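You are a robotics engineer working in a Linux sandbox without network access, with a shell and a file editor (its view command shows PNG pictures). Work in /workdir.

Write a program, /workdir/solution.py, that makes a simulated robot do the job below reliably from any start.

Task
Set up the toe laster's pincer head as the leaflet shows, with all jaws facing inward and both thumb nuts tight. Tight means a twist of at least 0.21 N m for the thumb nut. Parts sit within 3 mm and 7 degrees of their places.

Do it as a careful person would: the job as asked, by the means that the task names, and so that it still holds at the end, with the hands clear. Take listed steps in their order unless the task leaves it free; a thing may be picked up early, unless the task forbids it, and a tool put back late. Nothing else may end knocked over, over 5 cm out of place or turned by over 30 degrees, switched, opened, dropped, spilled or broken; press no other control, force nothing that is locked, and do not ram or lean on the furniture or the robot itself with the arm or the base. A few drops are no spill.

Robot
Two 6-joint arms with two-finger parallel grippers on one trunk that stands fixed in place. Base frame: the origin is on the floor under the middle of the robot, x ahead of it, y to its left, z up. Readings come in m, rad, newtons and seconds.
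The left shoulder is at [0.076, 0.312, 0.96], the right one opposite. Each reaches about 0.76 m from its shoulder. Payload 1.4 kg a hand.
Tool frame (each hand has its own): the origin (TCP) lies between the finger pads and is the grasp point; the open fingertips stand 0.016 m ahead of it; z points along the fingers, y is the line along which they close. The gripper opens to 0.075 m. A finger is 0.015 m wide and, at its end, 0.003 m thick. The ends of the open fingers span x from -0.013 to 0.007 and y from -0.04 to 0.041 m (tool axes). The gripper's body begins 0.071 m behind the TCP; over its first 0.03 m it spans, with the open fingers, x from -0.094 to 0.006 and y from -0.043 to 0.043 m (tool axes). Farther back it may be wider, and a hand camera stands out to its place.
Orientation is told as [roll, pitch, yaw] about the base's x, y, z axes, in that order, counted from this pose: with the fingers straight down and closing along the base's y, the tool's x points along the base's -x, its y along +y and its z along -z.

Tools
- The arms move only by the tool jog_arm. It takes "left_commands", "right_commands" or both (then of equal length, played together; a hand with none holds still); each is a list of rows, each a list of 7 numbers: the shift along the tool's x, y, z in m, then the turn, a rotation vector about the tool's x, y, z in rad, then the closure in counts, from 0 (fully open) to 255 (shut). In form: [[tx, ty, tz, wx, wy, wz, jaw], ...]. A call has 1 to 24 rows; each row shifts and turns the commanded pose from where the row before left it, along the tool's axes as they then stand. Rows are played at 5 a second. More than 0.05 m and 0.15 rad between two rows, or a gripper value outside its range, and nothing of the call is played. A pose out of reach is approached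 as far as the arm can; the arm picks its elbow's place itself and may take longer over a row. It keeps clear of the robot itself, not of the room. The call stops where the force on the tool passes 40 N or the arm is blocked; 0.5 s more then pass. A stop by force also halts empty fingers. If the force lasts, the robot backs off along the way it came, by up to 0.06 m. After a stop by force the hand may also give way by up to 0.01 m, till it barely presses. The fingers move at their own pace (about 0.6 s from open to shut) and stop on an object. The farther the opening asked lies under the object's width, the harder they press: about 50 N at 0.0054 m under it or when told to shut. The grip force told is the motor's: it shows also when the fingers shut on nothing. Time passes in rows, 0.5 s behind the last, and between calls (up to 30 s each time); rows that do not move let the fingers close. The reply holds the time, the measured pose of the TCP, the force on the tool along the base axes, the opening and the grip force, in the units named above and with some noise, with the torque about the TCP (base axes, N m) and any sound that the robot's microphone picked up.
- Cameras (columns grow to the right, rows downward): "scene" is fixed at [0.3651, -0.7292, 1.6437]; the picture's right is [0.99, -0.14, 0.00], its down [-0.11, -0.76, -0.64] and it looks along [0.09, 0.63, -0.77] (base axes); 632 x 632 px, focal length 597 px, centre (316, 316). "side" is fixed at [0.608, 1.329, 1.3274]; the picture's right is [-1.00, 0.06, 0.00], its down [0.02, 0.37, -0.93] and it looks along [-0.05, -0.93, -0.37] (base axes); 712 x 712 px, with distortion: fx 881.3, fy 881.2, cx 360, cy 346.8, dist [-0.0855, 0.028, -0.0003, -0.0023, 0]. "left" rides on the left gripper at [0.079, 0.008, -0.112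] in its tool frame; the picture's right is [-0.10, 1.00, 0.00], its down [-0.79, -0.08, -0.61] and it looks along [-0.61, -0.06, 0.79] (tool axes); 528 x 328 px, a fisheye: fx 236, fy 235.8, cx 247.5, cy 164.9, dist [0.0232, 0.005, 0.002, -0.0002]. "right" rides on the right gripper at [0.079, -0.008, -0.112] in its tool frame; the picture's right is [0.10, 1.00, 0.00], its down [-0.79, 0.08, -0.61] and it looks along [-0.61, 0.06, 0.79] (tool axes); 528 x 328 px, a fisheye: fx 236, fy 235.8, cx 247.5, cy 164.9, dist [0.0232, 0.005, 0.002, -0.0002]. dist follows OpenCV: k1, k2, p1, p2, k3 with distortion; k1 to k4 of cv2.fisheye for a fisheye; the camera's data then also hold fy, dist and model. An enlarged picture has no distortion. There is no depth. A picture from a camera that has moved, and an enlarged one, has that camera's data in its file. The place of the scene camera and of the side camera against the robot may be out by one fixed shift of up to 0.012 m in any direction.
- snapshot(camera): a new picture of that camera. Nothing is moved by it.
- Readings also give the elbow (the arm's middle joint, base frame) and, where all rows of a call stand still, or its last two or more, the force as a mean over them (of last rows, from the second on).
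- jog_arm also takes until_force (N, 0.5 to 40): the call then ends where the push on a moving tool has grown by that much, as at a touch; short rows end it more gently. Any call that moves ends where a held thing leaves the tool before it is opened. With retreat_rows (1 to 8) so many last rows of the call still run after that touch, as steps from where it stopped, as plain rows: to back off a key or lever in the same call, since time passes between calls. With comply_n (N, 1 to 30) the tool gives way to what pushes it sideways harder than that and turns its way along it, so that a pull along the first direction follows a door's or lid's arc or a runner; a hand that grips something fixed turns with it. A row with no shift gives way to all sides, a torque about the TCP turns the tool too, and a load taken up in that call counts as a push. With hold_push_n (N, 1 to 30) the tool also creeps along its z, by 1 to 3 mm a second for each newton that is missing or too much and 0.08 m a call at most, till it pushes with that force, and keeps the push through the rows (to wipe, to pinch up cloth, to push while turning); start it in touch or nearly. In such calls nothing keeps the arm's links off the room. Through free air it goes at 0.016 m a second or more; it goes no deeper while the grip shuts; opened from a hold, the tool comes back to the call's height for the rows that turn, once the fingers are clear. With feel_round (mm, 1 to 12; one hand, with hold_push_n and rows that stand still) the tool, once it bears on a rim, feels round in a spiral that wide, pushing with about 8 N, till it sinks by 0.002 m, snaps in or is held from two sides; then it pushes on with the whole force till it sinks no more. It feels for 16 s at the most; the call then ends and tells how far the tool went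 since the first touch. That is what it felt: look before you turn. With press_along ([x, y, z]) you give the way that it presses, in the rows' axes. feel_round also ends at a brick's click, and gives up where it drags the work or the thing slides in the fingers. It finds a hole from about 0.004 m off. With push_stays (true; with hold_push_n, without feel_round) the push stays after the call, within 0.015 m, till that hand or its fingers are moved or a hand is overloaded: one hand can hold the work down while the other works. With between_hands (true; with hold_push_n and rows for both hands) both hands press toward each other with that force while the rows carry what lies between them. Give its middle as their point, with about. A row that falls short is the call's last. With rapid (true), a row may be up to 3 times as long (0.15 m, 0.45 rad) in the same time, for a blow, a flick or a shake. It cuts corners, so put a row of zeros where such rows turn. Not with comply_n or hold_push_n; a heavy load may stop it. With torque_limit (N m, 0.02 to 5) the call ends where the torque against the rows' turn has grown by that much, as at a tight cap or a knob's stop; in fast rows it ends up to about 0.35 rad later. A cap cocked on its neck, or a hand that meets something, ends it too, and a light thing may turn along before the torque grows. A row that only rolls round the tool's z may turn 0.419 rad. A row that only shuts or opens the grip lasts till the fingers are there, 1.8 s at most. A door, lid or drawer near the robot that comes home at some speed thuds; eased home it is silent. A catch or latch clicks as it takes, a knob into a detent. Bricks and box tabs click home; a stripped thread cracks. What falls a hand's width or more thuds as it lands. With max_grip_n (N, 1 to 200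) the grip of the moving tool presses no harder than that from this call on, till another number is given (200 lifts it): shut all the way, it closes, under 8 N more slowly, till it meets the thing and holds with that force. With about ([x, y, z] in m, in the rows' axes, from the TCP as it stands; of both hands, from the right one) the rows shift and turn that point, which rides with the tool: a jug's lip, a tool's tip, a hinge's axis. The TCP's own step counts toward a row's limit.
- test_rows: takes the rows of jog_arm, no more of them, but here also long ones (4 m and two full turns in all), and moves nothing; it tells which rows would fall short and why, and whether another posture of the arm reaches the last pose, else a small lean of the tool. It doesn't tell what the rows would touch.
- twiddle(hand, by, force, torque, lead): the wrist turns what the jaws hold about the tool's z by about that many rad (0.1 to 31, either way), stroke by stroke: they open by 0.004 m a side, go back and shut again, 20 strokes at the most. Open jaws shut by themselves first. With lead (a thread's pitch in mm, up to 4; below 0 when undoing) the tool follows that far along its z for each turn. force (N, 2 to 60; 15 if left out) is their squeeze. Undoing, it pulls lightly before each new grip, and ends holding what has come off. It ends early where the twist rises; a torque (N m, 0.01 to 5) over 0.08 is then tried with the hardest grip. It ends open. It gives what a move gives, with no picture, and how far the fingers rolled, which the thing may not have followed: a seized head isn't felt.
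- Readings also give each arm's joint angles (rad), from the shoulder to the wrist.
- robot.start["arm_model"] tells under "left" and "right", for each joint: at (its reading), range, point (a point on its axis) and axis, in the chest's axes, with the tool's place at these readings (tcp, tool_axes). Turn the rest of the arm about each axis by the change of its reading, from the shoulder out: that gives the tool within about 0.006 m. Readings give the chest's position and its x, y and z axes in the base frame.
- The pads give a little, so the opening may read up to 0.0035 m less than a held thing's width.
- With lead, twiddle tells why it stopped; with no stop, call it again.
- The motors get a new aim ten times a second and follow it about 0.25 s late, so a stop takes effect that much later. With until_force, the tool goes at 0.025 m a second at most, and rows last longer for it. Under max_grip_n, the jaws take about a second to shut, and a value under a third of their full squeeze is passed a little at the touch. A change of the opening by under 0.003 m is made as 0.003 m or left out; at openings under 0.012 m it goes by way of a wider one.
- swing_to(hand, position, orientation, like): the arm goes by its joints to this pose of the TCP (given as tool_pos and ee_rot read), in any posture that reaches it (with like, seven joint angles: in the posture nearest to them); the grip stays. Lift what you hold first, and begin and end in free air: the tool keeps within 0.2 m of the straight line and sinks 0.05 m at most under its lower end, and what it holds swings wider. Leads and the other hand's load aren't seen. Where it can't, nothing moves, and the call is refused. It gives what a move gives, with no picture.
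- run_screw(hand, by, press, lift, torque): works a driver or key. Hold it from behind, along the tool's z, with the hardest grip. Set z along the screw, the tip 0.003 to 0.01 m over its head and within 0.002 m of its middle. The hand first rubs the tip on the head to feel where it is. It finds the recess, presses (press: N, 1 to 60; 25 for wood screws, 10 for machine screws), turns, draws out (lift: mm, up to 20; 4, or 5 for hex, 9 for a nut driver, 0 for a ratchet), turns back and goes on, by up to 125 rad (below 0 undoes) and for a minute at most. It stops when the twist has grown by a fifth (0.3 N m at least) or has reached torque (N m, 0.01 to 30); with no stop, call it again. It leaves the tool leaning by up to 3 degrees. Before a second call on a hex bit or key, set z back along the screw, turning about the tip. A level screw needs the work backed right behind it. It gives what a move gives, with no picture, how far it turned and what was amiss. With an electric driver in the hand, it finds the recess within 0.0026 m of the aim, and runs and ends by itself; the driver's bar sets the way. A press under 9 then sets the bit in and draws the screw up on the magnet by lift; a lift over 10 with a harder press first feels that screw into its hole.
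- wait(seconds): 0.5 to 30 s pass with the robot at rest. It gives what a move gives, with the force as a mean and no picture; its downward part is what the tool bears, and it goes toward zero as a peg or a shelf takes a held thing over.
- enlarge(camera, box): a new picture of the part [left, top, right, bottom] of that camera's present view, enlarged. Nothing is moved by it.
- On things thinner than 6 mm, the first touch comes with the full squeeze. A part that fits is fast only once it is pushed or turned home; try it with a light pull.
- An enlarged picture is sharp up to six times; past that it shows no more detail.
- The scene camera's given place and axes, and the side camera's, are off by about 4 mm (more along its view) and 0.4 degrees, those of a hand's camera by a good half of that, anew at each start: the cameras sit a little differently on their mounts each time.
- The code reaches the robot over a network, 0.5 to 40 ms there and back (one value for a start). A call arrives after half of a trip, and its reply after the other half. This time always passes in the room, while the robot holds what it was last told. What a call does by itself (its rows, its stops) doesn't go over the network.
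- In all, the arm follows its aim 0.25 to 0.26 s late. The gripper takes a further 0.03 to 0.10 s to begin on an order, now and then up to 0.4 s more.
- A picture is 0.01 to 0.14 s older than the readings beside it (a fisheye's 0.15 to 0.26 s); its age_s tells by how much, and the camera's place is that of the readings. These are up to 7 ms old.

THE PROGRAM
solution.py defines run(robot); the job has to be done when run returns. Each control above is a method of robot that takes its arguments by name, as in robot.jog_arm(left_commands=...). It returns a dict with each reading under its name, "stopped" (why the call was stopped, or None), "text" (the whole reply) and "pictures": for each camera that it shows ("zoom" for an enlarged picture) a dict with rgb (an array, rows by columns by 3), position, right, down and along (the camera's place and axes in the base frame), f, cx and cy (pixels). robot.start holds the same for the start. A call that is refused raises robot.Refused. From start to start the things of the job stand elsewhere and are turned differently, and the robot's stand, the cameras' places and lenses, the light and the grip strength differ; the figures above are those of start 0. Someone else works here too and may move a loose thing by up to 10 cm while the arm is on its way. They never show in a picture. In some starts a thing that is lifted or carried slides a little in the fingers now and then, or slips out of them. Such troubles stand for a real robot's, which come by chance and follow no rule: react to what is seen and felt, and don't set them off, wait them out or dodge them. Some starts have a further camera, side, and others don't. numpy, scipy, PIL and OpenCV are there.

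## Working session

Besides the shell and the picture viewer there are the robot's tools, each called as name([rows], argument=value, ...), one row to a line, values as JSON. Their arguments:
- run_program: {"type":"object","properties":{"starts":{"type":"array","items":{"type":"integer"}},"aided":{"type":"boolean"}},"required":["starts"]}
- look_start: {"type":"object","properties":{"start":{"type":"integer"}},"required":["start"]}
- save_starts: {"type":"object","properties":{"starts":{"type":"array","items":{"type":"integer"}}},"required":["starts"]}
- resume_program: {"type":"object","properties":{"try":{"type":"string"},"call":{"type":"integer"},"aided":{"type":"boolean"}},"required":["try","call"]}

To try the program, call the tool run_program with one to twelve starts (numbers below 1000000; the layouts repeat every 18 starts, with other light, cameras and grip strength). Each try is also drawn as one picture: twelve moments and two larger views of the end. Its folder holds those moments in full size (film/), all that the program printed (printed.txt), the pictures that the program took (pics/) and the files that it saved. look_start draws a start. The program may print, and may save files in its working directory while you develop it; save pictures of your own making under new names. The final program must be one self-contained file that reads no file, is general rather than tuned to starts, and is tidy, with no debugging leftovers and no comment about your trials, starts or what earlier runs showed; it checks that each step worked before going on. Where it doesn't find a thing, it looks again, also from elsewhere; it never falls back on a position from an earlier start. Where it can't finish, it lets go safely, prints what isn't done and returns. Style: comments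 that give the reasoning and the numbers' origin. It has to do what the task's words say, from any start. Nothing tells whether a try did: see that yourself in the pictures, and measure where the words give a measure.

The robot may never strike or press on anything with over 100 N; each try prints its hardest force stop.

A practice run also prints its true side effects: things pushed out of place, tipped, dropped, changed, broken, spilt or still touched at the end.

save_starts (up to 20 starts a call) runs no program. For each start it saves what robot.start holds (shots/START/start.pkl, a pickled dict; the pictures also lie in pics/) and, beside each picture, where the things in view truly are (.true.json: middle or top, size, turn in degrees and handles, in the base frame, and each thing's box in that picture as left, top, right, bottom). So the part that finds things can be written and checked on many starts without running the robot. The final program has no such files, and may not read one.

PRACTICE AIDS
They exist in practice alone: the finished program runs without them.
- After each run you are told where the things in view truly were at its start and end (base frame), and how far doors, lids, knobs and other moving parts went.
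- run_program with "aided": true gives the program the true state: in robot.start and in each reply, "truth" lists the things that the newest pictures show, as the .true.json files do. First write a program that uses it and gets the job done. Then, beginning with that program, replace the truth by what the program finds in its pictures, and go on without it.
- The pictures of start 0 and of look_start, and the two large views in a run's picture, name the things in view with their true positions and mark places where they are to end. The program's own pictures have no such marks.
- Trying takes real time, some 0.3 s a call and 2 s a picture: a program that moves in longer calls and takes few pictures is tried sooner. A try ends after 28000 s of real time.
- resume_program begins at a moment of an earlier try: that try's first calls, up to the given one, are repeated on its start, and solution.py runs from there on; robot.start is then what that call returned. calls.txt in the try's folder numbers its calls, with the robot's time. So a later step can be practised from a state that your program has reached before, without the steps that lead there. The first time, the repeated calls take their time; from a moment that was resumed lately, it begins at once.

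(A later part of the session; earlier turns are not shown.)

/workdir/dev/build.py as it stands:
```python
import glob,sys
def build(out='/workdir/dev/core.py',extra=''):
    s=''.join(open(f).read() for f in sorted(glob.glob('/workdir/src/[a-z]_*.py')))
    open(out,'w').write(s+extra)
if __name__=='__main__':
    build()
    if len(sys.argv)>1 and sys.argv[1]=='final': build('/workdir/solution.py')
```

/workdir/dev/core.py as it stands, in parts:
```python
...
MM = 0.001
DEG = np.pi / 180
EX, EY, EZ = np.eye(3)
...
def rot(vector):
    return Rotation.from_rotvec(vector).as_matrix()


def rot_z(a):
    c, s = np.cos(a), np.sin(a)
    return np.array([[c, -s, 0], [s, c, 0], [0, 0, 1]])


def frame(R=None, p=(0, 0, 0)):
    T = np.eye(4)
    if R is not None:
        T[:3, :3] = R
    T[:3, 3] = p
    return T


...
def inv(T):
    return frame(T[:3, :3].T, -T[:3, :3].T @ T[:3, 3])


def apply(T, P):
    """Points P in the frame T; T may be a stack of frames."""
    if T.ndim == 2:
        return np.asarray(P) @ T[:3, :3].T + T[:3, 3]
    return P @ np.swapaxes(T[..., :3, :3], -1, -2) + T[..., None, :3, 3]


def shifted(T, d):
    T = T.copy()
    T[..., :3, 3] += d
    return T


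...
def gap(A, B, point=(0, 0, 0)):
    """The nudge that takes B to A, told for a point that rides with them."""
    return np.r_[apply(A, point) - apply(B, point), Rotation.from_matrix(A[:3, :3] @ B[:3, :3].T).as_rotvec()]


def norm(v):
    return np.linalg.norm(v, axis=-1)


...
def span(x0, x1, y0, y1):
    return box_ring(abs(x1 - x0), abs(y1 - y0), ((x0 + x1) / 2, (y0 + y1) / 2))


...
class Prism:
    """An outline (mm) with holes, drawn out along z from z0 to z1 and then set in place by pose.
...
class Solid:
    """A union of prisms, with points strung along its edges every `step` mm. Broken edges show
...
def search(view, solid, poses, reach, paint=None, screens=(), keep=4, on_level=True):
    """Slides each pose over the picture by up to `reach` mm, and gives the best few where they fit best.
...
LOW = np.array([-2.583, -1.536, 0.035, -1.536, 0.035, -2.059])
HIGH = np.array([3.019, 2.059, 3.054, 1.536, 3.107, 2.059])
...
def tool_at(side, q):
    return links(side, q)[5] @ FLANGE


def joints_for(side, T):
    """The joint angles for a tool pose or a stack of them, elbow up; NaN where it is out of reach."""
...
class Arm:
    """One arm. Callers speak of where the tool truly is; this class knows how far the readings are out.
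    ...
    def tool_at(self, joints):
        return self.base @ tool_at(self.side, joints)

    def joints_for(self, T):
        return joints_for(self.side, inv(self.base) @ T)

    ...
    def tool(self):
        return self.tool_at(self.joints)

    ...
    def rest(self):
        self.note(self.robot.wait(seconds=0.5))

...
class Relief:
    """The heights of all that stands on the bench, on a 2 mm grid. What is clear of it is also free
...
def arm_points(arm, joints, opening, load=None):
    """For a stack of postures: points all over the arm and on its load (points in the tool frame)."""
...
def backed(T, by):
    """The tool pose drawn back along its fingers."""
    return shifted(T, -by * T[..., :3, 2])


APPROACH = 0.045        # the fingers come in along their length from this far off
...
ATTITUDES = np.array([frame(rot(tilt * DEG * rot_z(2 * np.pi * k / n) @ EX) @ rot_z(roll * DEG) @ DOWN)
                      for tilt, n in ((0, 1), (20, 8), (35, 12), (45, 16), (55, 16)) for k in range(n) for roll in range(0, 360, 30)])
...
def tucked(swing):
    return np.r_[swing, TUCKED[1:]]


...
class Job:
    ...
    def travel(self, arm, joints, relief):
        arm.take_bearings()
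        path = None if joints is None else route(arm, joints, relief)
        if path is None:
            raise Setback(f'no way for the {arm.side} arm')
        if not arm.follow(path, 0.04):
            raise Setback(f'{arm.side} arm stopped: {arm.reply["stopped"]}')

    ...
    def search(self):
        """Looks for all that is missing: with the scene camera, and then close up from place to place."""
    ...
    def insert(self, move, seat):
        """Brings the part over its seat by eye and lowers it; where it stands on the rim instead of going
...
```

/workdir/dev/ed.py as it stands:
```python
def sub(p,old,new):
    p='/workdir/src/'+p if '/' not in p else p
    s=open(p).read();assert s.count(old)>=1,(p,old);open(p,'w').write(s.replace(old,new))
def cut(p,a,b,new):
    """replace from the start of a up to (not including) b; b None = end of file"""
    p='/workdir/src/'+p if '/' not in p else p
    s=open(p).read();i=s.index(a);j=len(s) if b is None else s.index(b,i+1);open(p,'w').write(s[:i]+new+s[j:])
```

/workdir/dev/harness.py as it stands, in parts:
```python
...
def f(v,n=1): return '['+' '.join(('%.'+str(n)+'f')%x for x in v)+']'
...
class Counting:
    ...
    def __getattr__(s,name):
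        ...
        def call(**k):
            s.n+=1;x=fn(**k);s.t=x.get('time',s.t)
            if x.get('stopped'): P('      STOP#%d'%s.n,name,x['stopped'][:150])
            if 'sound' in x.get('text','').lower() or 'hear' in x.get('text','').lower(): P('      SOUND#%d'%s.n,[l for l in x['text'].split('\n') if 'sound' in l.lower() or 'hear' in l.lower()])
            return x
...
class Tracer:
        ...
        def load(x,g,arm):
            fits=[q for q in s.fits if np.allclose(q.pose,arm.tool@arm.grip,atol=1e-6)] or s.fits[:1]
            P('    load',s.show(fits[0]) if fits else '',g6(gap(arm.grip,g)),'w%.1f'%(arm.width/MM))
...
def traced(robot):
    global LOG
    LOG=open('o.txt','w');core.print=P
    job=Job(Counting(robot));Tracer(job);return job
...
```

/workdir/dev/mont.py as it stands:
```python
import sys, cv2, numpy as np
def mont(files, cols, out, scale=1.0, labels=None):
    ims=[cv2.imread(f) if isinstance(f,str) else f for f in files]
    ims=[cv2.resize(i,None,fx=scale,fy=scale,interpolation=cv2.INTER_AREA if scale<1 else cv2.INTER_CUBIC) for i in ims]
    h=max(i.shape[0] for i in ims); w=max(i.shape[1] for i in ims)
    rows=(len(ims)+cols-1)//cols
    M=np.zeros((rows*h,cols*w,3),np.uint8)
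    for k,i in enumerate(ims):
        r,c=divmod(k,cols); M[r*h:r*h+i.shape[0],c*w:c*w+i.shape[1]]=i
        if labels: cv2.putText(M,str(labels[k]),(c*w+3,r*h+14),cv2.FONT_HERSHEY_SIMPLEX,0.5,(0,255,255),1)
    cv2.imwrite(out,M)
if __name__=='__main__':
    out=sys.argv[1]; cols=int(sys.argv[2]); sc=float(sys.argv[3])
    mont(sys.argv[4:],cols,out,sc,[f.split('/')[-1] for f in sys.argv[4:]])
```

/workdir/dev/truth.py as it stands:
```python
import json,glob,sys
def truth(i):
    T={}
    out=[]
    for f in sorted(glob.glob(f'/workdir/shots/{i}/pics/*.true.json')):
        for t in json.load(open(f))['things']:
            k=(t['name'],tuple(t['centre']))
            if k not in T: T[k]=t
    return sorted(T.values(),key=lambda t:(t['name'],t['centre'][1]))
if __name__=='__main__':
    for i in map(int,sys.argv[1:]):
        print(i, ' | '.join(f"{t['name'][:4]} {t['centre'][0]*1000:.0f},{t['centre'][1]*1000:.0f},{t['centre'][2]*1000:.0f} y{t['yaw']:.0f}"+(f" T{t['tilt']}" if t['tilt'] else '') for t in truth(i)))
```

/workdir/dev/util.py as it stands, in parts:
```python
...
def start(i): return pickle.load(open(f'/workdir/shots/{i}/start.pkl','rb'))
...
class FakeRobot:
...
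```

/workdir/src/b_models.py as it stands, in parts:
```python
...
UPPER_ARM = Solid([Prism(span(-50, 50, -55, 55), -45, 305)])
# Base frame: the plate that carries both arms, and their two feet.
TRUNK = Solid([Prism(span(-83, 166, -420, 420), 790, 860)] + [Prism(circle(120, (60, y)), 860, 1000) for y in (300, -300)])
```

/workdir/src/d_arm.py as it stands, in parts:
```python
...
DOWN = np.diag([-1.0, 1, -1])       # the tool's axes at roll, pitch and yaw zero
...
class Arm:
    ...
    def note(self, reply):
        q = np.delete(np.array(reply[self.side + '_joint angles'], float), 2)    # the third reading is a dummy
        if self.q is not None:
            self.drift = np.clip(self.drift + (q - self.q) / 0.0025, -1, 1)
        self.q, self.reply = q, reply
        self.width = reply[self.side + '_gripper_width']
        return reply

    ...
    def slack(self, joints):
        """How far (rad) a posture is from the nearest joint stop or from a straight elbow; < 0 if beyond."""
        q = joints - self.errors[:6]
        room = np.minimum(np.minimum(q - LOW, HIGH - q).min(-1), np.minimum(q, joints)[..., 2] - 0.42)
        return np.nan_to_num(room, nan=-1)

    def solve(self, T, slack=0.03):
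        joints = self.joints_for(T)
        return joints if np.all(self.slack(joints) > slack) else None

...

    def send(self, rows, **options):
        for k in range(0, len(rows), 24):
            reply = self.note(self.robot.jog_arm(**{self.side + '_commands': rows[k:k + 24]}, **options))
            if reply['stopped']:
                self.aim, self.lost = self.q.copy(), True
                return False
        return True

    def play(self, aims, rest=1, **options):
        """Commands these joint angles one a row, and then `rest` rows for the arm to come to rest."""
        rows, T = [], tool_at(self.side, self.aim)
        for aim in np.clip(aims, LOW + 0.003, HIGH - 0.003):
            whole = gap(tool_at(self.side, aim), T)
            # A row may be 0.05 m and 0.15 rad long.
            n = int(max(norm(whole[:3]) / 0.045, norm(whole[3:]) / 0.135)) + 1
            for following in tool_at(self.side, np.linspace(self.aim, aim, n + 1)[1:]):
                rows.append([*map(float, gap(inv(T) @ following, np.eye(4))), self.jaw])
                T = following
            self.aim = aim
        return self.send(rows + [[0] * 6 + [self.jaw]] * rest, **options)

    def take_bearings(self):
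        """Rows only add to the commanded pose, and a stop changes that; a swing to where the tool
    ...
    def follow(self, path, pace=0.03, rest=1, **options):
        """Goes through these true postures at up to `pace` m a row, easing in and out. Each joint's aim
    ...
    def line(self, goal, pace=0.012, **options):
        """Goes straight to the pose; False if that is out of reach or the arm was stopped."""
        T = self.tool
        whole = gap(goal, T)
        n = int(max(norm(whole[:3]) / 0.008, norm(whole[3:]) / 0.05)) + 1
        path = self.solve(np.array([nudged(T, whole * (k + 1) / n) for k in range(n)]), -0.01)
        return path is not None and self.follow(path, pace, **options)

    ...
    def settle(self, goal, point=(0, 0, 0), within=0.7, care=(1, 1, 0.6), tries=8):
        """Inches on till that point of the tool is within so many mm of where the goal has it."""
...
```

```bash
cd /workdir/runs/029_start13; cut -c1-700 printed.txt
```

```text
['time: 859.0', "left joints allow a turn about the tool's z of: [2.269, -0.175]"] [0.2193, -0.0062, 0.7647] None
['time: 859.8', "left hand out of reach, approached as far as the arm can: row 1 (row 1: the arm would meet the robot's body; short by 0.006 m and 0.0 rad)", "left joints allow a turn about the tool's z of: [2.269, -0.175]"] [0.2189, -0.0059, 0.7609] None
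['time: 860.5', "left hand out of reach, approached as far as the arm can: row 1 (row 1: the arm would meet the robot's body; short by 0.01 m and 0.0 rad)", "left joints allow a turn about the tool's z of: [2.269, -0.175]"] [0.2189, -0.0059, 0.7608] None
['stopped', 'text', 'time', 'left_tool_pos', 'left_ee_rot', 'left_force', 'left_torque', 'left_gripper_width', 'left_finger_force', 'left_joint angles', 'left_elbow', 'left hand out of reach, approached as far as the arm can', 'right_tool_pos', 'right_ee_rot', 'right_force', 'right_torque', 'right_gripper_width', 'right_finger_force', 'right_joint angles', 'right_elbow', "left joints allow a turn about the tool's z of", 'chest position', 'chest axes', 'truth', 'pictures']
{'stopped': None, 'text': "left hand would fall short: row 1 (row 1: the arm would meet the robot's body; short by 0.02 m and 0.0 rad; no clear posture reaches the last pose from here; it does with the tool turned by [-0.192, 0.192, 0.0] rad about the base axes)", 'left hand would fall short': "row 1 (row 1: the arm would meet the robot's body; short by 0.02 m and 0.0 rad; no clear posture reaches the last pose from here; it does with the tool turned by [-0.192, 0.192, 0.0] rad about the base axes)", 'truth': [{'name': 'toe pincer', 'centre': [0.448, -0.05, 0.789], 'size': [0.026, 0.027, 0.074], 'yaw': -91.0, 'tilt': 0, 'foot_top_z': [0.752, 0.826]}, {'name': 'corner pincer', 'centre': [0.43
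[0.2168, -0.0024, 0.8084]
```

```bash
cd /workdir; cat > solution.py <<'E'
import sys,re,pickle
sys.path.insert(0,'/workdir/dev')
from core import *
def run(robot):
    rng=np.random.default_rng(1);out=[]
    q0=np.delete(np.array(robot.start['left_joint angles']),2);T0=tool_at('left',q0)
    while len(out)<260:
        T=shifted(ATTITUDES[rng.integers(0,21*12)],[rng.uniform(0.175,0.27),rng.uniform(-0.15,0.55),0.75])
        up=shifted(T,[0.12,0,0.06]);way=[up,T]
        q=joints_for('left',np.array(way))
        if np.isnan(q).any() or (np.minimum(q-LOW,HIGH-q)<0.1).any(): continue
        rows=[[*map(float,gap(inv(a)@b,np.eye(4))),0] for a,b in zip([T0]+way,way)]
        try: r=robot.test_rows(left_commands=rows)
        except robot.Refused as e: continue
        out.append((T,up,r['text']))
    pickle.dump(out,open('guard.pkl','wb'))
E
```

```text
(no output)
```

run_program(starts=[13], aided=true)

```text
start 13: the program ran to its end; ended at 3 s after 260 calls; force stops 0; side effects: none; picture: runs/030_start13/film.png
truly, at the start (base frame, m): toe pincer middle [0.598, -0.357, 0.749], turned 158.0 degrees; corner pincer middle [0.241, 0.312, 0.777], turned 106.0 degrees; corner pincer middle [0.217, -0.132, 0.777], turned 172.0 degrees; side pincer middle [0.258, 0.205, 0.783], turned -110.0 degrees; side pincer middle [0.272, -0.279, 0.783], turned -76.0 degrees; side pincer middle [0.225, 0.119, 0.783], turned -110.0 degrees; side pincer middle [0.209, 0.076, 0.783], turned -110.0 degrees; insole pad middle [0.422, 0.131, 0.75], turned -67.0 degrees; last guide middle [0.539, -0.208, 0.759], turned 25.0 degrees; wiper plate middle [0.538, 0.289, 0.745], turned 50.0 degrees; wiper plate middle [0.507, -0.39, 0.745], turned 119.0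 degrees; thumb nut middle [0.245, -0.053, 0.748], turned -55.0 degrees; thumb nut middle [0.417, -0.209, 0.748], turned 11.0 degrees; pincer holder middle [0.238, 0.139, 0.75], turned -110.0 degrees; pincer holder middle [0.29, -0.331, 0.75], turned -76.0 degrees
truly, at the end (base frame, m): toe pincer middle [0.598, -0.357, 0.749], turned 158.0 degrees; corner pincer middle [0.241, 0.312, 0.777], turned 106.0 degrees; corner pincer middle [0.217, -0.132, 0.777], turned 172.0 degrees; side pincer middle [0.258, 0.205, 0.783], turned -110.0 degrees; side pincer middle [0.272, -0.279, 0.783], turned -76.0 degrees; side pincer middle [0.225, 0.119, 0.783], turned -110.0 degrees; side pincer middle [0.209, 0.076, 0.783], turned -110.0 degrees; insole pad middle [0.422, 0.131, 0.75], turned -67.0 degrees; last guide middle [0.539, -0.208, 0.759], turned 25.0 degrees; wiper plate middle [0.538, 0.289, 0.745], turned 50.0 degrees; wiper plate middle [0.507, -0.39, 0.745], turned 119.0 degrees; thumb nut middle [0.245, -0.053, 0.748], turned -55.0 degrees; thumb nut middle [0.417, -0.209, 0.748], turned 11.0 degrees; pincer holder middle [0.238, 0.139, 0.75], turned -110.0 degrees; pincer holder middle [0.29, -0.331, 0.75], turned -76.0 degrees
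```

```bash
cd /workdir/dev; cat > t.py <<'E'
from util import *
import re
out=pickle.load(open('/workdir/runs/030_start13/guard.pkl','rb'))
arm=Arm(FakeRobot(13),'left');arm.errors[:]=0
rows=[];kinds={}
for T,up,text in out:
    P=arm_points(arm,joints_for('left',T)[None],0.075)[0]
    d=np.maximum(np.maximum([-.083,-.42,.79]-P,P-[.166,.42,.86]),-9)
    dist=np.where((d<0).all(1),d.max(1),norm(d.clip(0)));k=dist.argmin()
    short='row 2' in text and 'body' in text
    kinds[re.sub(r'[-\d.]+','#',text)[:130]]=1
    if 'row 1' in text or 'rows 1' in text: continue
    rows.append((dist[k]/MM,short,*(apply(inv(T),P[k])/MM),*(P[k]/MM)))
rows=np.array(sorted(rows));print(len(rows));[print(k) for k in list(kinds)[:8]]
for lo in range(-20,60,5):
    s=rows[(rows[:,0]>=lo)&(rows[:,0]<lo+5)];print(lo,len(s),int(s[:,1].sum()))
print(rows[(rows[:,1]>0)&(rows[:,0]>5)].round())
E
python3 t.py
```

```text
236
left hand would fall short: row # (row #: the arm would meet the robot's body; short by # m and # rad; no clear posture reaches th
every row is in reach
left hand would fall short: row #, # (row #: the arm would meet the other arm; short by # m and # rad; no clear posture reaches th
left hand would fall short: row #, # (row #: joint # at its end (# is at the shoulder); short by # m and # rad; another posture of
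left hand would fall short: row # (row #: the arm would meet the other arm; short by # m and # rad; another posture of the arm rea
left hand would fall short: row #, # (row #: the arm would meet the robot's body; short by # m and # rad; no clear posture reaches
left hand would fall short: row #, # (row #: joint # at its end (# is at the shoulder); short by # m and # rad; no clear posture r
left hand would fall short: row #, # (row #: the arm would meet the other arm; short by # m and # rad; another posture of the arm 
-20 6 5
-15 8 6
-10 20 12
-5 15 1
0 11 0
5 9 2
10 9 0
15 13 0
20 11 0
25 7 0
30 11 0
35 5 0
40 7 0
45 4 0
50 5 0
55 3 0
[[  8.   1.   6.  46. -15. 158. 427. 787.]
 [  9.   1.   7.  50. -26. 157. 429. 789.]]
```

```bash
cd /workdir/runs/027_start6; show(){ awk -v a="$1" -v n="$2" 'index($0,a)&&!f{f=1} f&&c<n&&!/^ +v[0-9]/{print;c++}' o.txt | cut -c1-110; echo ...; }; show '#95 t184 r214' 8; show '#145 t304' 8; show '#430 t745 r984' 8; show '#718 t1052 r1479' 9; show '#802 t1182 r1663' 8; show '#467 t796' 48
```

```text
  PUSH wiper plate left [629 256 740]y-83 -> [581 243 740]y-83 cost 2.4 tool [668 200 758]y-120T145 #95 t184 r
    sight wiper plate v013 s0.71 m0.75 f0.93 n322 [-0.5 -0.0 -1.4 -0.0 -0.1 -0.0]
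      line 1 [-1.4 0.6 -1.5 0.2 0.0 0.1] F [-3 0 1]
      settle 0 [-2.4 0.2 -4.4 0.1 -0.0 0.1] F [-3 1 0]
      line 1 [-9.0 -1.5 -5.8 0.2 1.6 -0.3] F [3 0 -1]
      line 1 [-0.0 -0.4 -2.9 0.1 0.0 0.0] F [-2 -0 -0]
      line 1 [-0.3 -0.6 3.3 0.2 -0.4 -0.4] F [1 -2 0]
  scan left v014 #111 t229 r258 missing []
...
  PUSH wiper plate left [618 253 740]y-83 -> [568 253 740]y-83 cost 2.2 tool [654 175 759]y-90T160 #145 t304 r
    sight wiper plate v022 s0.78 m0.82 f0.93 n278 [0.5 -0.5 0.1 -0.2 0.2 -0.2]
      line 1 [0.3 0.2 -3.1 0.1 0.1 0.0] F [-3 -0 0]
      settle 1 [0.3 -1.0 -0.1 0.2 0.2 -0.1] F [0 0 1]
      line 1 [-9.9 0.8 -5.0 0.3 2.0 -0.6] F [3 0 0]
      line 1 [-0.9 0.2 -1.3 0.2 0.3 0.0] F [-3 0 -1]
      line 1 [0.4 0.9 2.9 -0.1 -0.2 0.1] F [1 0 0]
  scan left v023 #159 t345 r422 missing []
...
  way side pincer right [378 111 746]y-165 cost 0.8 tilt 10>10 w16 seat #430 t745 r984
    sight side pincer v083 s0.75 m0.79 f0.83 n278 [2.4 1.5 2.2 0.5 0.1 -0.2]
      line 1 [-2.1 -3.7 -7.9 -1.2 0.9 0.0] F [-1 -1 1]
      line 1 [-0.3 -1.5 -2.4 -0.5 0.2 0.0] F [0 1 0]
      settle 0 [2.7 3.1 6.9 0.5 -0.4 0.0] F [2 1 -0]
      line 1 [-1.3 0.8 1.3 -0.1 0.0 0.2] F [1 0 -0]
Setback: the fingers missed the side pincer.
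    sight pincer holder v084 s0.29 m0.87 f0.00 n322 [0.6 2.3 0.7 -0.0 -0.1 0.2]
...
  way wiper plate left [589 251 740]y-90 cost 3.1 tilt 30>30 w48 seat #718 t1052 r1479
    sight wiper plate v162 s0.82 m0.87 f0.90 n254 [0.7 1.2 -1.0 0.2 -0.1 -0.1]
      line 1 [0.1 1.8 -0.3 -0.2 -0.1 0.3] F [0 0 0]
      settle 0 [-2.8 -0.1 -7.6 0.4 0.2 0.4] F [-1 0 -1]
      line 1 [-2.0 -1.5 -1.9 -0.0 0.3 -0.2] F [0 -0 1]
Setback: the fingers missed the wiper plate.
Setback: no way for the left arm.
  way wiper plate left [590 252 739]y-90 cost 5.3 tilt 20>20 w48 seat #730 t1080 r1507
    sight wiper plate v163 s0.79 m0.84 f0.92 n249 [1.1 -0.6 1.7 0.1 -0.2 0.1]
...
  way wiper plate right [454 -533 750]y99T180 cost 1.8 tilt 0>0 w48 seat #802 t1182 r1663
    sight wiper plate v179 s0.75 m0.79 f0.93 n239 [0.3 -0.9 0.4 -0.2 0.1 -0.1]
      line 1 [-1.7 0.7 0.7 -0.2 -0.3 0.1] F [-1 0 0]
      settle 0 [-12.8 6.2 -15.4 0.9 1.7 0.1] F [-4 2 0]
      line 1 [-5.6 0.5 -2.1 0.1 0.3 -0.2] F [1 0 0]
Setback: the fingers missed the wiper plate.
Setback: no way for the right arm.
  way wiper plate right [454 -534 751]y20T180 cost 3.3 tilt 0>0 w48 seat #812 t1202 r1686
...
  way side pincer right held cost 0.8 tilt 20>21 w16 seat #467 t796 r1049
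    load v087 s0.59 m0.61 f0.75 n345 [2.3 0.1 -0.8 0.1 1.6 -0.2] w15.7
    head m0.84 872 [0.5 -0.9 -0.1 -0.1 0.0 -0.0]
      line 1 [1.3 0.0 1.9 -0.1 -0.2 0.0] F [0 -0 -1]
      settle 1 [-0.7 -0.2 1.5 -0.2 0.2 0.0] F [2 0 -2]
    load v089 s0.57 m0.59 f0.79 n344 [-0.4 -0.0 0.1 0.0 -0.3 -0.0] w15.7
    head m0.84 796 [0.6 -0.8 0.3 -0.2 -0.0 0.0]
      settle 1 [-0.5 0.3 -0.1 0.0 0.1 0.1] F [2 0 -2]
      sink 8.0 [-0.2 -0.0 -8.0 0.0 -0.1 0.1] F [-2 -1 4]
    load v091 s0.58 m0.60 f0.83 n343 [-0.5 0.1 1.3 -0.1 -1.0 -0.1] w15.7
    head m0.84 810 [0.3 -0.5 -1.7 -0.1 0.1 0.1]
      line 1 [1.8 0.6 2.6 0.1 -0.3 0.0] F [-1 0 -2]
    load v093 s0.55 m0.57 f0.79 n342 [0.2 -0.1 -0.1 0.1 0.1 0.0] w15.7
    head m0.84 823 [0.2 -0.6 0.3 -0.2 0.0 0.0]
      settle 1 [-0.0 0.1 -1.0 -0.0 0.1 0.2] F [1 0 -2]
    load v095 s0.59 m0.61 f0.82 n346 [0.3 0.1 1.4 -0.0 1.2 0.1] w15.7
    head m0.84 831 [0.8 -1.2 0.4 -0.1 -0.1 -0.1]
      settle 1 [-0.1 0.3 0.3 0.2 0.3 -0.1] F [-1 1 -2]
      sink 5.7 [0.5 0.2 -5.7 0.2 -0.1 -0.1] F [-2 -0 3]
    load v097 s0.55 m0.58 f0.82 n345 [-0.6 0.1 -0.2 -0.1 -0.7 0.1] w15.7
    head m0.83 802 [0.4 -0.4 -1.4 -0.2 0.0 0.1]
      line 1 [2.3 0.6 2.0 0.1 -0.5 0.0] F [0 -1 -2]
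    load v099 s0.56 m0.58 f0.77 n345 [0.2 -0.1 -1.1 0.1 -0.5 -0.1] w15.7
    head m0.84 835 [0.1 -0.5 0.3 -0.2 0.0 0.1]
      settle 1 [0.8 0.5 0.9 0.3 -0.4 0.2] F [0 1 -2]
    load v101 s0.61 m0.63 f0.82 n346 [1.1 -0.0 1.1 0.0 1.7 -0.0] w15.7
    head m0.85 825 [0.4 -0.9 0.0 -0.2 0.0 -0.0]
      settle 0 [0.4 0.1 0.6 -0.1 -0.5 0.1] F [-0 0 -1]
      sink 6.1 [-0.0 0.1 -6.1 -0.3 0.2 -0.1] F [-2 -0 3]
    load v103 s0.60 m0.63 f0.81 n347 [-0.4 0.0 0.3 -0.0 -0.2 0.1] w15.7
    head m0.84 791 [0.1 -0.9 -1.4 -0.2 0.1 -0.0]
      line 1 [1.4 0.5 2.1 0.1 -0.3 0.1] F [-0 0 -1]
    load v105 s0.73 m0.76 f0.81 n329 [-1.4 0.1 0.3 -0.2 -2.5 0.1] w15.7
    head m0.84 816 [0.1 -1.0 0.3 -0.2 0.0 -0.1]
      settle 1 [-0.9 -0.6 -0.7 -0.2 0.2 -0.0] F [-2 -1 -2]
    load v107 s0.72 m0.75 f0.78 n332 [0.3 0.0 0.1 -0.0 0.3 -0.1] w15.7
    head m0.84 854 [-0.2 -1.1 -0.5 -0.2 0.1 0.0]
      settle 1 [0.4 -0.0 0.6 -0.1 -0.4 0.2] F [-1 -0 -1]
      sink 0.6 [-0.1 -0.0 -0.6 -0.2 0.1 0.1] F [1 -0 -1]
    load v109 s0.72 m0.76 f0.70 n288 [0.1 0.1 -0.2 -0.1 -0.1 0.1] w15.7
    head m0.83 801 [0.9 -0.2 0.0 -0.1 -0.1 -0.1]
      line 1 [-0.2 -0.0 0.4 -0.0 0.0 -0.0] F [0 0 2]
      line 1 [-1.0 0.6 1.1 -0.1 0.4 0.1] F [1 -1 -0]
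    head m0.83 733 [0.0 -0.9 -0.2 -0.1 0.0 -0.0]
   inspect side pincer v111 s0.76 m0.82 f0.58 n282 [0.2 0.1 0.3 -0.0 -0.1 -0.6] #548 t850 r1154
FILL side pincer #548 t850 r1154
  way side pincer right [380 113 748]y-165 cost 2.3 tilt 20>20 w16 seat #548 t850 r1161
    sight side pincer v112 s0.76 m0.80 f0.81 n311 [-1.8 -1.4 -3.5 -0.2 0.2 0.2]
...
```

```bash
cd /workdir/runs/027_start6; sed -n '802,813p;718,731p;430,442p' calls.txt | tr '\n' ';'; echo; show(){ awk -v a="$1" -v n="$2" 'index($0,a)&&!f{f=1} f&&c<n&&!/^ +v[0-9]/{print;c++}' o.txt | cut -c1-110; echo ...; }; show '#812 t1202' 7; show '#730 t1080' 7; show '#1182 t1777' 32; python3 - <<'E'
import re
L=[l for l in open('o.txt') if re.match(r'\s+(line|settle|sink)',l)]
import numpy as np
for k in ('line','settle'):
    v=np.array([[float(x) for x in re.search(r'\[(.*?)\]',l).group(1).split()] for l in L if k in l]);d=np.linalg.norm(v[:,:3],axis=1)
    print(k,len(d),np.percentile(d,[50,75,90,95,99]).round(1))
E
```

```text
430 744.6 s enlarge;431 752.2 s jog_arm;432 753.4 s jog_arm;433 756.9 s jog_arm;434 757.0 s enlarge;435 758.4 s jog_arm;436 760.3 s jog_arm;437 761.0 s jog_arm;438 761.8 s jog_arm;439 762.7 s jog_arm;440 763.4 s jog_arm;441 764.5 s jog_arm;442 766.5 s jog_arm;718 1052.3 s enlarge;719 1062.2 s jog_arm;720 1063.3 s jog_arm;721 1068.8 s jog_arm;722 1071.1 s jog_arm;723 1071.1 s enlarge;724 1073.6 s jog_arm;725 1074.3 s jog_arm;726 1075.1 s jog_arm;727 1075.8 s jog_arm;728 1076.5 s jog_arm;729 1077.7 s jog_arm;730 1079.8 s jog_arm;731 1086.8 s jog_arm;802 1181.5 s enlarge;803 1189.2 s jog_arm;804 1193.4 s jog_arm;805 1193.4 s enlarge;806 1196.0 s jog_arm;807 1196.7 s jog_arm;808 1197.4 s jog_arm;809 1198.2 s jog_arm;810 1198.9 s jog_arm;811 1200.0 s jog_arm;812 1202.0 s jog_arm;813 1208.1 s jog_arm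;
  way wiper plate right [454 -534 751]y20T180 cost 3.3 tilt 0>0 w48 seat #812 t1202 r1686
    sight wiper plate v180 s0.75 m0.80 f0.92 n249 [0.4 -1.4 0.3 -0.1 0.0 -0.2]
      line 1 [-5.8 3.0 -3.9 0.0 0.3 0.0] F [1 -1 -0]
      settle 0 [-0.4 -0.1 2.5 -0.4 -0.5 0.0] F [2 0 4]
      line 1 [-3.8 1.7 -1.5 -0.1 -0.2 0.0] F [-4 2 -3]
    load v181 s0.74 m0.81 f0.91 n156 [-0.1 -0.3 1.0 0.1 -0.0 -0.1] w48.2
  way wiper plate right held cost 0.6 tilt 1>1 w48 seat #823 t1218 r1706
...
  way wiper plate left [590 252 739]y-90 cost 5.3 tilt 20>20 w48 seat #730 t1080 r1507
    sight wiper plate v163 s0.79 m0.84 f0.92 n249 [1.1 -0.6 1.7 0.1 -0.2 0.1]
      line 1 [0.5 0.3 -2.9 0.3 -0.2 0.3] F [-1 0 0]
      line 1 [-0.2 0.1 -0.7 0.0 -0.0 0.2] F [-1 0 1]
      settle 0 [-2.2 0.3 -3.6 0.3 0.2 0.1] F [-2 0 1]
      line 1 [-1.0 -0.3 -1.7 0.0 -0.1 -0.2] F [-2 0 -2]
    load v164 s0.85 m0.91 f0.79 n209 [-1.2 -0.1 -4.6 0.2 14.2 -0.4] w47.3
...
  way thumb nut right held cost 0.2 tilt 21>21 w30 seat #1182 t1777 r2417
    load v214 s0.58 m0.65 f0.90 n131 [0.1 -0.1 0.0 0.1 0.1 -0.1] w27.7
    head m0.73 447 [0.6 0.4 -0.1 0.0 -0.1 0.2]
      settle 1 [-0.3 0.2 0.0 -0.1 0.1 -0.0] F [0 -0 -1]
    load v216 s0.57 m0.64 f0.88 n132 [0.0 -0.0 -0.0 0.0 0.0 -0.1] w27.7
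    head m0.71 470 [-0.0 0.2 -0.5 0.1 -0.0 0.2]
      settle 1 [0.3 0.2 -0.2 0.1 -0.3 0.2] F [2 0 -0]
      sink 3.5 [-0.1 0.2 -3.5 0.1 0.2 0.1] F [-3 -1 5]
    load v218 s0.59 m0.66 f0.90 n131 [1.3 0.1 0.3 -0.3 1.3 0.0] w27.7
    head m0.74 444 [0.7 -0.1 -1.3 -0.1 -0.1 0.2]
      line 1 [1.1 -0.1 5.0 -0.1 -0.1 0.1] F [0 1 -1]
    load v220 s0.59 m0.66 f0.88 n132 [0.0 0.0 -0.1 -0.1 -0.0 -0.0] w27.7
    head m0.74 467 [0.2 0.0 0.1 0.0 -0.0 0.1]
      settle 1 [-0.3 -0.3 0.1 -0.4 -0.2 -0.1] F [0 0 -2]
    load v222 s0.60 m0.66 f0.92 n132 [-0.0 -0.0 -0.0 0.1 -0.1 -0.1] w27.7
    head m0.73 447 [0.7 -0.1 0.2 -0.0 -0.1 0.2]
      settle 1 [0.1 -0.1 0.2 -0.2 -0.2 0.2] F [2 -0 -1]
      sink 2.0 [1.0 0.2 -2.0 -0.1 -0.3 0.1] F [-5 0 7]
    load v224 s0.58 m0.64 f0.89 n147 [0.8 -0.1 -0.1 -0.2 0.9 0.0] w27.9
    head m0.75 439 [0.6 -0.5 -1.3 -0.0 -0.1 0.1]
      line 1 [0.6 0.4 4.9 0.1 -0.1 0.0] F [-0 -1 -1]
    load v226 s0.58 m0.64 f0.89 n149 [0.0 0.0 -0.0 -0.1 -0.0 -0.1] w27.9
    head m0.72 486 [0.7 -1.1 0.0 -0.1 -0.1 0.1]
      settle 1 [0.9 0.2 1.2 0.1 -0.4 0.1] F [2 -0 -0]
    load v228 s0.56 m0.63 f0.89 n132 [0.0 -0.1 0.9 1.1 -3.6 -0.5] w27.9
    head m0.73 465 [1.4 -1.8 -0.0 -0.0 -0.1 0.1]
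      settle 0 [1.2 -1.3 0.3 0.1 0.1 -0.0] F [1 2 1]
      sink 4.0 [1.3 -1.1 -4.0 0.0 -0.0 0.0] F [-5 1 9]
    load v230 s0.61 m0.68 f0.91 n131 [0.8 -0.0 2.2 0.1 0.9 -0.1] w27.7
    head m0.73 489 [1.4 -2.1 -1.9 -0.0 -0.1 0.1]
      line 1 [1.3 0.9 0.5 0.4 -0.1 -0.0] F [2 0 -1]
    load v232 s0.60 m0.66 f0.92 n132 [-0.1 -0.0 0.2 -0.1 0.1 -0.0] w27.7
...
line 138 [ 2.8  4.4  7.4 10.9 20.9]
settle 118 [ 1.1  2.5  5.   7.3 19.4]
```

```bash
cd /workdir/dev; python3 - <<'E'
from ed import *
cut('d_arm.py','    def send(self','    def play(self','''    def send(self, rows, **options):
        """False if the call was stopped. A row that the robot shortens, to keep clear of itself, stops
        nothing, but leaves the commanded pose short as well."""
        for k in range(0, len(rows), 24):
            reply = self.note(self.robot.jog_arm(**{self.side + '_commands': rows[k:k + 24]}, **options))
            if reply['stopped'] or 'out of reach' in reply['text']:
                self.aim, self.lost = self.q.copy(), True
                return False
        return True

''')
sub('b_models.py','''# Base frame: the plate that carries both arms, and their two feet.
TRUNK = Solid([Prism(span(-83, 166, -420, 420), 790, 860)]''','''# Base frame: the plate that carries both arms, and their two feet. The robot keeps clear of itself by its
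# readings, so the plate is taken 10 mm larger.
TRUNK = Solid([Prism(span(-83, 176, -430, 430), 790, 870)]''')
s=open('harness.py').read()
s=s.replace("            if 'sound' in","            for key in x:\n                if 'out of reach' in key: P('      SHORT#%d'%s.n,key[:5],str(x[key])[:150])\n            if 'sound' in")
open('harness.py','w').write(s)
E
python3 build.py; cd ..; cat > solution.py <<'E'
import os,sys
os.environ['OMP_NUM_THREADS']=os.environ['OPENBLAS_NUM_THREADS']='1'
sys.path.insert(0,'/workdir/dev')
from harness import *
import harness
def run(robot):
    job=traced(robot);w=job.world
    for arm,sgn in zip(job.arms,(-1,1)):
        def played(r,c,aims,rest=1,**k):
            harness.P('        lead',f((arm.aim-arm.q)*1000,0),'dq',f((arm.q-c[0])*1000,0),'daim',f((arm.aim-c[1])*1000,0))
        o=arm.play
        def play(aims,rest=1,**k):
            c=(arm.q.copy(),arm.aim.copy());r=o(aims,rest,**k);played(r,c,aims);return r
        arm.play=play
        for p,yaw,tilt in (((.454,-.533,.79),100,0),((.454,-.533,.79),20,0),((.60,-.25,.79),0,30),((.66,-.3,.79),0,40),((.66,-.2,.79),60,35)):
            T=frame(rot(-tilt*DEG*EY)@rot_z(sgn*(yaw-100*(tilt==0))*DEG)@DOWN,np.array(p)*[1,sgn,1])
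            q=arm.solve(backed(T,APPROACH));harness.P('GO',p,arm.slack(arm.joints_for(T)),f(arm.joints_for(T),2),'lag',f(arm.lag.ravel()*1000,0))
            if q is None or arm.solve(T) is None: continue
            job.travel(arm,q,Relief([],0.83)) if False else (arm.take_bearings(),arm.follow(np.array([arm.joints_for(shifted(backed(T,APPROACH),[-.03,0,.06])),q]),0.04))
            arm.line(shifted(T,2*MM*EZ));arm.settle(T,(0,0,.01),within=0.5,care=(1,1,1),tries=4)
            arm.line(backed(T,0.09))
        arm.follow(np.array([tucked(-1.15)]),0.04)
E
```

```text
(no output)
```

run_program(starts=[6], aided=true)

```text
start 6: the program ran to its end; ended at 123 s after 71 calls; force stops 1, the hardest at 44 N; side effects: none; picture: runs/031_start6/film.png
truly, at the start (base frame, m): toe pincer middle [0.431, -0.367, 0.777], turned -175.0 degrees; corner pincer middle [0.62, 0.032, 0.777], turned -117.0 degrees; corner pincer middle [0.521, -0.361, 0.777], turned -93.0 degrees; side pincer middle [0.342, 0.239, 0.783], turned -75.0 degrees; side pincer middle [0.33, -0.369, 0.783], turned -93.0 degrees; side pincer middle [0.365, 0.15, 0.783], turned -75.0 degrees; side pincer middle [0.377, 0.106, 0.783], turned -75.0 degrees; insole pad middle [0.469, 0.011, 0.75], turned 88.0 degrees; last guide middle [0.429, -0.617, 0.759], turned -88.0 degrees; wiper plate middle [0.6, 0.178, 0.745], turned -173.0 degrees; wiper plate middle [0.522, -0.498, 0.745], turned 88.0 degrees; thumb nut middle [0.687, -0.097, 0.748], turned -123.0 degrees; thumb nut middle [0.341, -0.141, 0.748], turned -38.0 degrees; pincer holder middle [0.332, -0.425, 0.75], turned -93.0 degrees; pincer holder middle [0.364, 0.174, 0.75], turned -75.0 degrees
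truly, at the end (base frame, m): toe pincer middle [0.431, -0.367, 0.777], turned -175.0 degrees; corner pincer middle [0.62, 0.032, 0.777], turned -117.0 degrees; corner pincer middle [0.521, -0.361, 0.777], turned -93.0 degrees; side pincer middle [0.342, 0.239, 0.783], turned -75.0 degrees; side pincer middle [0.33, -0.369, 0.783], turned -93.0 degrees; side pincer middle [0.365, 0.15, 0.783], turned -75.0 degrees; side pincer middle [0.377, 0.106, 0.783], turned -75.0 degrees; insole pad middle [0.469, 0.011, 0.75], turned 88.0 degrees; last guide middle [0.429, -0.617, 0.759], turned -88.0 degrees; wiper plate middle [0.6, 0.178, 0.745], turned -173.0 degrees; wiper plate middle [0.522, -0.498, 0.745], turned 88.0 degrees; thumb nut middle [0.687, -0.097, 0.748], turned -123.0 degrees; thumb nut middle [0.341, -0.141, 0.748], turned -38.0 degrees; pincer holder middle [0.332, -0.425, 0.75], turned -93.0 degrees
```

```bash
cd /workdir/runs/031_start6; cut -c1-130 o.txt | tail -62
```

```text
        lead [-5 17 -12 8 -13 -6] dq [-14 164 -170 9 -3 -14] daim [-13 172 -188 40 -7 -11]
      line 1 [1.6 -0.2 0.1 -0.3 -0.2 -0.0] F [-1 -0 -0]
        lead [-3 6 9 -10 -5 -3] dq [2 0 13 -23 2 0] daim [4 -11 34 -41 10 3]
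        lead [-1 6 5 -12 -3 -3] dq [0 0 0 0 0 0] daim [2 0 -4 -2 2 0]
        lead [-1 6 5 -13 -3 -3] dq [0 0 0 0 0 0] daim [0 0 0 -2 0 0]
        lead [-1 6 5 -15 -3 -3] dq [0 0 0 0 0 0] daim [0 0 0 -2 0 0]
      settle 0 [0.6 -0.1 0.2 -0.3 0.4 -0.0] F [1 -1 1]
        lead [4 -23 10 8 7 3] dq [26 -321 307 32 5 28] daim [31 -350 312 55 15 34]
      line 1 [1.5 -0.5 3.5 0.1 -0.5 -0.1] F [1 0 1]
        lead [-5 -10 6 9 -8 8] dq [-1436 -721 342 951 -157 804] daim [-1445 -708 338 952 -172 809]
GO (0.454, -0.533, 0.79) 0.4383799306146079 [-0.49 1.07 0.98 1.10 1.58 -0.49] lag [4 14 7 10 8 7 4 14 7 10 8 7]
        lead [5 27 -33 3 -9 9] dq [134 934 -768 -173 -4 128] daim [139 961 -801 -170 -13 137]
        lead [1 17 -1 -7 -7 9] dq [4 54 77 -122 -2 0] daim [-0 44 109 -132 0 0]
      line 1 [1.4 -2.8 1.8 -0.3 -0.4 -0.3] F [-0 1 1]
        lead [-5 7 -8 1 -5 3] dq [-7 0 7 -19 2 0] daim [-12 -10 0 -11 4 -6]
        lead [-3 7 -16 11 7 7] dq [1 0 0 7 2 1] daim [3 0 -8 17 15 5]
        lead [-1 7 -8 5 3 3] dq [-1 0 -16 9 0 0] daim [1 0 -8 3 -4 -4]
        lead [-2 7 -4 2 3 3] dq [1 0 16 -14 0 0] daim [0 0 20 -17 0 0]
      settle 0 [0.5 -0.6 1.9 0.1 -0.0 -0.1] F [0 -1 0]
        lead [-4 6 -4 10 -7 7] dq [-1 -31 -290 331 -4 2] daim [-3 -32 -290 339 -14 6]
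      line 1 [0.2 -0.5 4.5 -0.3 -0.4 0.0] F [1 -0 0]
GO (0.454, -0.533, 0.79) 0.4800084246733576 [-0.60 1.03 1.07 1.06 1.58 0.79] lag [4 14 6 7 8 7 4 17 5 10 8 8]
        lead [1 23 -23 -1 5 6] dq [-107 -67 292 -230 4 1283] daim [-102 -50 273 -240 16 1282]
        lead [-3 13 12 -15 -1 -8] dq [-9 56 62 -117 -2 -2] daim [-13 47 97 -131 -8 -16]
      line 1 [0.7 -0.0 -0.3 -0.2 -0.2 0.1] F [1 2 0]
        lead [-2 6 12 -12 -6 -1] dq [0 0 9 -16 -2 -2] daim [1 -7 9 -13 -7 5]
        lead [-2 6 -8 10 -5 -3] dq [0 0 11 0 2 2] daim [0 0 -9 23 3 0]
        lead [-2 6 -7 3 -3 -3] dq [0 0 -13 11 0 0] daim [0 0 -11 3 2 0]
        lead [-1 6 -3 -6 -1 -3] dq [-1 0 0 -7 -2 0] daim [0 0 4 -15 0 0]
      settle 0 [0.2 0.6 -0.4 -0.1 0.0 0.1] F [-2 1 -0]
        lead [4 -13 -20 19 7 5] dq [8 -64 -223 293 4 0] daim [12 -83 -241 318 12 7]
      line 1 [1.1 -0.8 4.1 -0.2 -0.3 -0.1] F [0 0 -2]
GO (0.6, -0.25, 0.79) 0.8860893355867794 [0.10 0.93 1.31 0.40 1.62 0.09] lag [4 14 10 8 8 7 4 16 7 12 8 7]
        lead [-4 45 10 -48 0 -3] dq [702 -215 553 -875 36 -707] daim [694 -158 583 -942 29 -714]
        lead [-0 120 17 -155 34 17] dq [-4 70 -118 72 -19 -17] daim [-0 146 -111 -36 14 3]
      line 1 [11.1 -2.1 -50.4 -0.6 -1.1 -1.5] F [-14 -2 20]
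      STOP#55 jog_arm stopped in row 2 (right hand): the force on the tool passed its limit at 44 N (the readings are from after t
        lead [0 0 0 0 0 0] dq [-6 -4 -16 63 -36 -4] daim [-6 -124 -33 218 -70 -21]
      settle 0 [20.8 -4.3 -54.8 -2.1 -3.7 -2.4] F [-1 1 4]
        lead [-0 -44 -19 80 -12 5] dq [22 -145 251 -197 87 33] daim [22 -189 232 -117 75 38]
      line 1 [-9.1 1.2 15.6 0.7 1.9 0.6] F [2 -0 -0]
GO (0.66, -0.3, 0.79) 0.752595399789417 [0.00 1.03 1.17 0.25 1.57 0.00] lag [4 14 10 8 8 6 2 16 7 12 8 7]
        lead [-1 20 -17 -8 -7 -4] dq [-120 184 -143 -185 -75 -100] daim [-121 204 -160 -193 -84 -105]
        lead [3 18 -20 21 1 7] dq [5 176 -190 10 2 2] daim [10 174 -194 39 10 13]
      line 1 [0.7 1.4 1.6 0.0 0.0 0.1] F [-2 0 -0]
        lead [3 7 -4 3 -9 5] dq [-2 0 -2 2 -5 -2] daim [-3 -11 15 -16 -15 -4]
        lead [1 7 3 -3 -8 3] dq [0 0 7 -12 -4 0] daim [-2 0 14 -18 -3 -2]
      settle 1 [0.3 0.2 0.3 -0.3 0.3 -0.2] F [2 0 0]
        lead [2 -22 6 11 8 4] dq [4 -326 321 22 9 5] daim [5 -355 323 37 25 6]
      line 1 [1.4 -0.0 4.9 -0.1 -0.6 0.1] F [1 -0 -0]
GO (0.66, -0.2, 0.79) 0.566111836217265 [0.26 1.13 0.99 0.44 1.72 -0.83] lag [3 16 14 8 8 6 2 17 7 12 8 7]
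        lead [-7 14 -5 -10 -7 -8] dq [270 256 -338 173 150 -823] daim [262 292 -349 152 135 -834]
        lead [-5 15 -10 15 -8 -12] dq [-14 171 -185 12 -5 -7] daim [-13 172 -190 37 -7 -11]
      line 1 [-0.3 -1.3 0.2 -0.2 0.2 0.2] F [-3 -1 -0]
        lead [-1 6 16 -14 8 -9] dq [0 0 -2 0 1 -9] daim [4 -9 24 -29 18 -6]
        lead [-1 4 3 -2 7 4] dq [0 2 23 -21 6 5] daim [0 0 10 -8 5 18]
        lead [-1 6 -13 10 4 5] dq [0 -2 -13 16 -2 -2] daim [0 0 -28 28 -5 -2]
        lead [-1 6 9 -6 -0 1] dq [0 0 -14 -3 2 2] daim [0 0 8 -19 -2 -2]
      settle 0 [-3.6 -1.1 -4.9 0.0 1.0 0.1] F [0 0 1]
        lead [3 -25 13 8 8 7] dq [28 -321 325 24 5 21] daim [32 -352 328 38 13 27]
      line 1 [-0.0 0.2 3.3 -0.0 -0.4 -0.1] F [2 0 -0]
        lead [-2 -12 6 11 -9 9] dq [-1440 -722 347 948 -157 808] daim [-1444 -709 340 951 -173 810]
```

```bash
cd /workdir; cat > solution.py <<'E'
import os,sys
os.environ['OMP_NUM_THREADS']=os.environ['OPENBLAS_NUM_THREADS']='1'
sys.path.insert(0,'/workdir/dev')
from harness import *
import harness
def run(robot):
    job=traced(robot);arm=job.arms[1]
    for q in ([-0.6,1.0,0.98,1.10,1.58,-0.49],[-0.6,.5,1.9,.7,1.58,-0.49]):
        q=np.array(q)-[0,.15,0,0,0,0]
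        arm.follow(np.array([q]),0.04);harness.P('at',f(arm.q,2),f(arm.tool[:3,3],3))
        base=arm.aim.copy()
        for j3,j4 in ((0,0),(24,-29),(34,-37),(6,-9),(14,-28),(-10,0),(-14,0),(-18,0),(10,0),(14,0),(18,0),(-18,20),(-8,10),(18,-20),(8,-10)):
            aim=base+np.array([0,0,j3,j4,0,0])/1000;out=[]
            arm.play([aim],0);out.append(f((arm.q-base)[1:4]*1000,0))
            for k in range(3): arm.rest();out.append(f((arm.q-base)[1:4]*1000,0))
            harness.P(j3,j4,*out)
E
```

```text
(no output)
```

run_program(starts=[6], aided=true)

```text
start 6: the program ran to its end; ended at 119 s after 122 calls; force stops 0; side effects: none; picture: runs/032_start6/film.png
truly, at the start (base frame, m): toe pincer middle [0.431, -0.367, 0.777], turned -175.0 degrees; corner pincer middle [0.62, 0.032, 0.777], turned -117.0 degrees; corner pincer middle [0.521, -0.361, 0.777], turned -93.0 degrees; side pincer middle [0.342, 0.239, 0.783], turned -75.0 degrees; side pincer middle [0.33, -0.369, 0.783], turned -93.0 degrees; side pincer middle [0.365, 0.15, 0.783], turned -75.0 degrees; side pincer middle [0.377, 0.106, 0.783], turned -75.0 degrees; insole pad middle [0.469, 0.011, 0.75], turned 88.0 degrees; last guide middle [0.429, -0.617, 0.759], turned -88.0 degrees; wiper plate middle [0.6, 0.178, 0.745], turned -173.0 degrees; wiper plate middle [0.522, -0.498, 0.745], turned 88.0 degrees; thumb nut middle [0.687, -0.097, 0.748], turned -123.0 degrees; thumb nut middle [0.341, -0.141, 0.748], turned -38.0 degrees; pincer holder middle [0.332, -0.425, 0.75], turned -93.0 degrees; pincer holder middle [0.364, 0.174, 0.75], turned -75.0 degrees
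truly, at the end (base frame, m): toe pincer middle [0.431, -0.367, 0.777], turned -175.0 degrees; corner pincer middle [0.62, 0.032, 0.777], turned -117.0 degrees; corner pincer middle [0.521, -0.361, 0.777], turned -93.0 degrees; side pincer middle [0.342, 0.239, 0.783], turned -75.0 degrees; side pincer middle [0.33, -0.369, 0.783], turned -93.0 degrees; side pincer middle [0.365, 0.15, 0.783], turned -75.0 degrees; side pincer middle [0.377, 0.106, 0.783], turned -75.0 degrees; insole pad middle [0.469, 0.011, 0.75], turned 88.0 degrees; last guide middle [0.429, -0.617, 0.759], turned -88.0 degrees; wiper plate middle [0.6, 0.178, 0.745], turned -173.0 degrees; wiper plate middle [0.522, -0.498, 0.745], turned 88.0 degrees; thumb nut middle [0.687, -0.097, 0.748], turned -123.0 degrees; thumb nut middle [0.341, -0.141, 0.748], turned -38.0 degrees; pincer holder middle [0.332, -0.425, 0.75], turned -93.0 degrees; pincer holder middle [0.364, 0.174, 0.75], turned -75.0 degrees
```

```bash
cd /workdir/runs/032_start6; cut -c1-130 o.txt
```

```text
at [-0.60 0.83 0.98 1.09 1.58 -0.49] [0.446 -0.590 0.891]
0 0 [-21 19 5] [-21 19 5] [-21 19 5] [-21 19 5]
24 -29 [-7 30 -29] [-7 30 -29] [-7 30 -29] [-7 30 -29]
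34 -37 [-5 33 -36] [-5 33 -34] [-5 35 -34] [-5 35 -36]
6 -9 [-7 21 -22] [-7 21 -22] [-7 21 -22] [-7 21 -22]
14 -28 [-5 10 -25] [-5 14 -29] [-5 14 -29] [-5 14 -29]
-10 0 [-5 14 -15] [-5 14 -16] [-5 14 -15] [-5 12 -15]
-14 0 [-5 -11 -4] [-5 -11 -4] [-5 -11 -4] [-5 -11 -4]
-18 0 [-3 -18 -4] [-3 -9 -6] [-3 -9 -6] [-3 -9 -6]
10 0 [-3 5 -4] [-3 10 -4] [-3 10 -4] [-3 10 -4]
14 0 [-2 26 -8] [-2 26 -8] [-2 26 -8] [-2 26 -8]
18 0 [-3 26 -8] [-2 26 -8] [-2 26 -8] [-2 26 -8]
-18 20 [-3 -12 17] [-3 -12 17] [-3 -12 17] [-3 -12 17]
-8 10 [-3 -12 15] [-3 -12 15] [-3 -14 15] [-3 -14 15]
18 -20 [-2 2 -8] [-2 2 -8] [-2 2 -8] [-2 3 -8]
8 -10 [-2 3 -8] [-2 3 -8] [-2 3 -8] [-2 3 -8]
at [-0.61 0.35 1.89 0.70 1.58 -0.49] [0.333 -0.515 0.860]
0 0 [16 -7 9] [16 -7 9] [16 -5 9] [14 -5 9]
24 -29 [16 9 -10] [16 9 -10] [16 11 -10] [14 11 -10]
34 -37 [14 23 -21] [14 23 -21] [14 23 -21] [14 25 -21]
6 -9 [14 14 -12] [14 14 -12] [14 14 -12] [14 14 -12]
14 -28 [14 13 -22] [14 13 -22] [14 13 -22] [14 13 -22]
-10 0 [12 6 -10] [12 4 -10] [12 4 -10] [12 2 -10]
-14 0 [12 -8 -5] [12 -8 -5] [12 -8 -5] [12 -8 -5]
-18 0 [12 -17 -0] [12 -17 -0] [12 -17 -0] [12 -17 -0]
10 0 [12 -7 -0] [12 -1 -0] [12 -1 -0] [12 -1 -0]
14 0 [12 9 2] [12 9 2] [12 9 2] [12 9 2]
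18 0 [10 13 2] [10 13 2] [10 13 2] [10 13 2]
-18 20 [9 -5 14] [9 -7 13] [9 -7 13] [9 -7 13]
-8 10 [9 -7 13] [9 -7 13] [9 -7 13] [9 -7 13]
18 -20 [9 6 -7] [9 6 -7] [9 6 -7] [9 6 -7]
8 -10 [9 6 -5] [9 6 -5] [9 6 -5] [9 6 -5]
```

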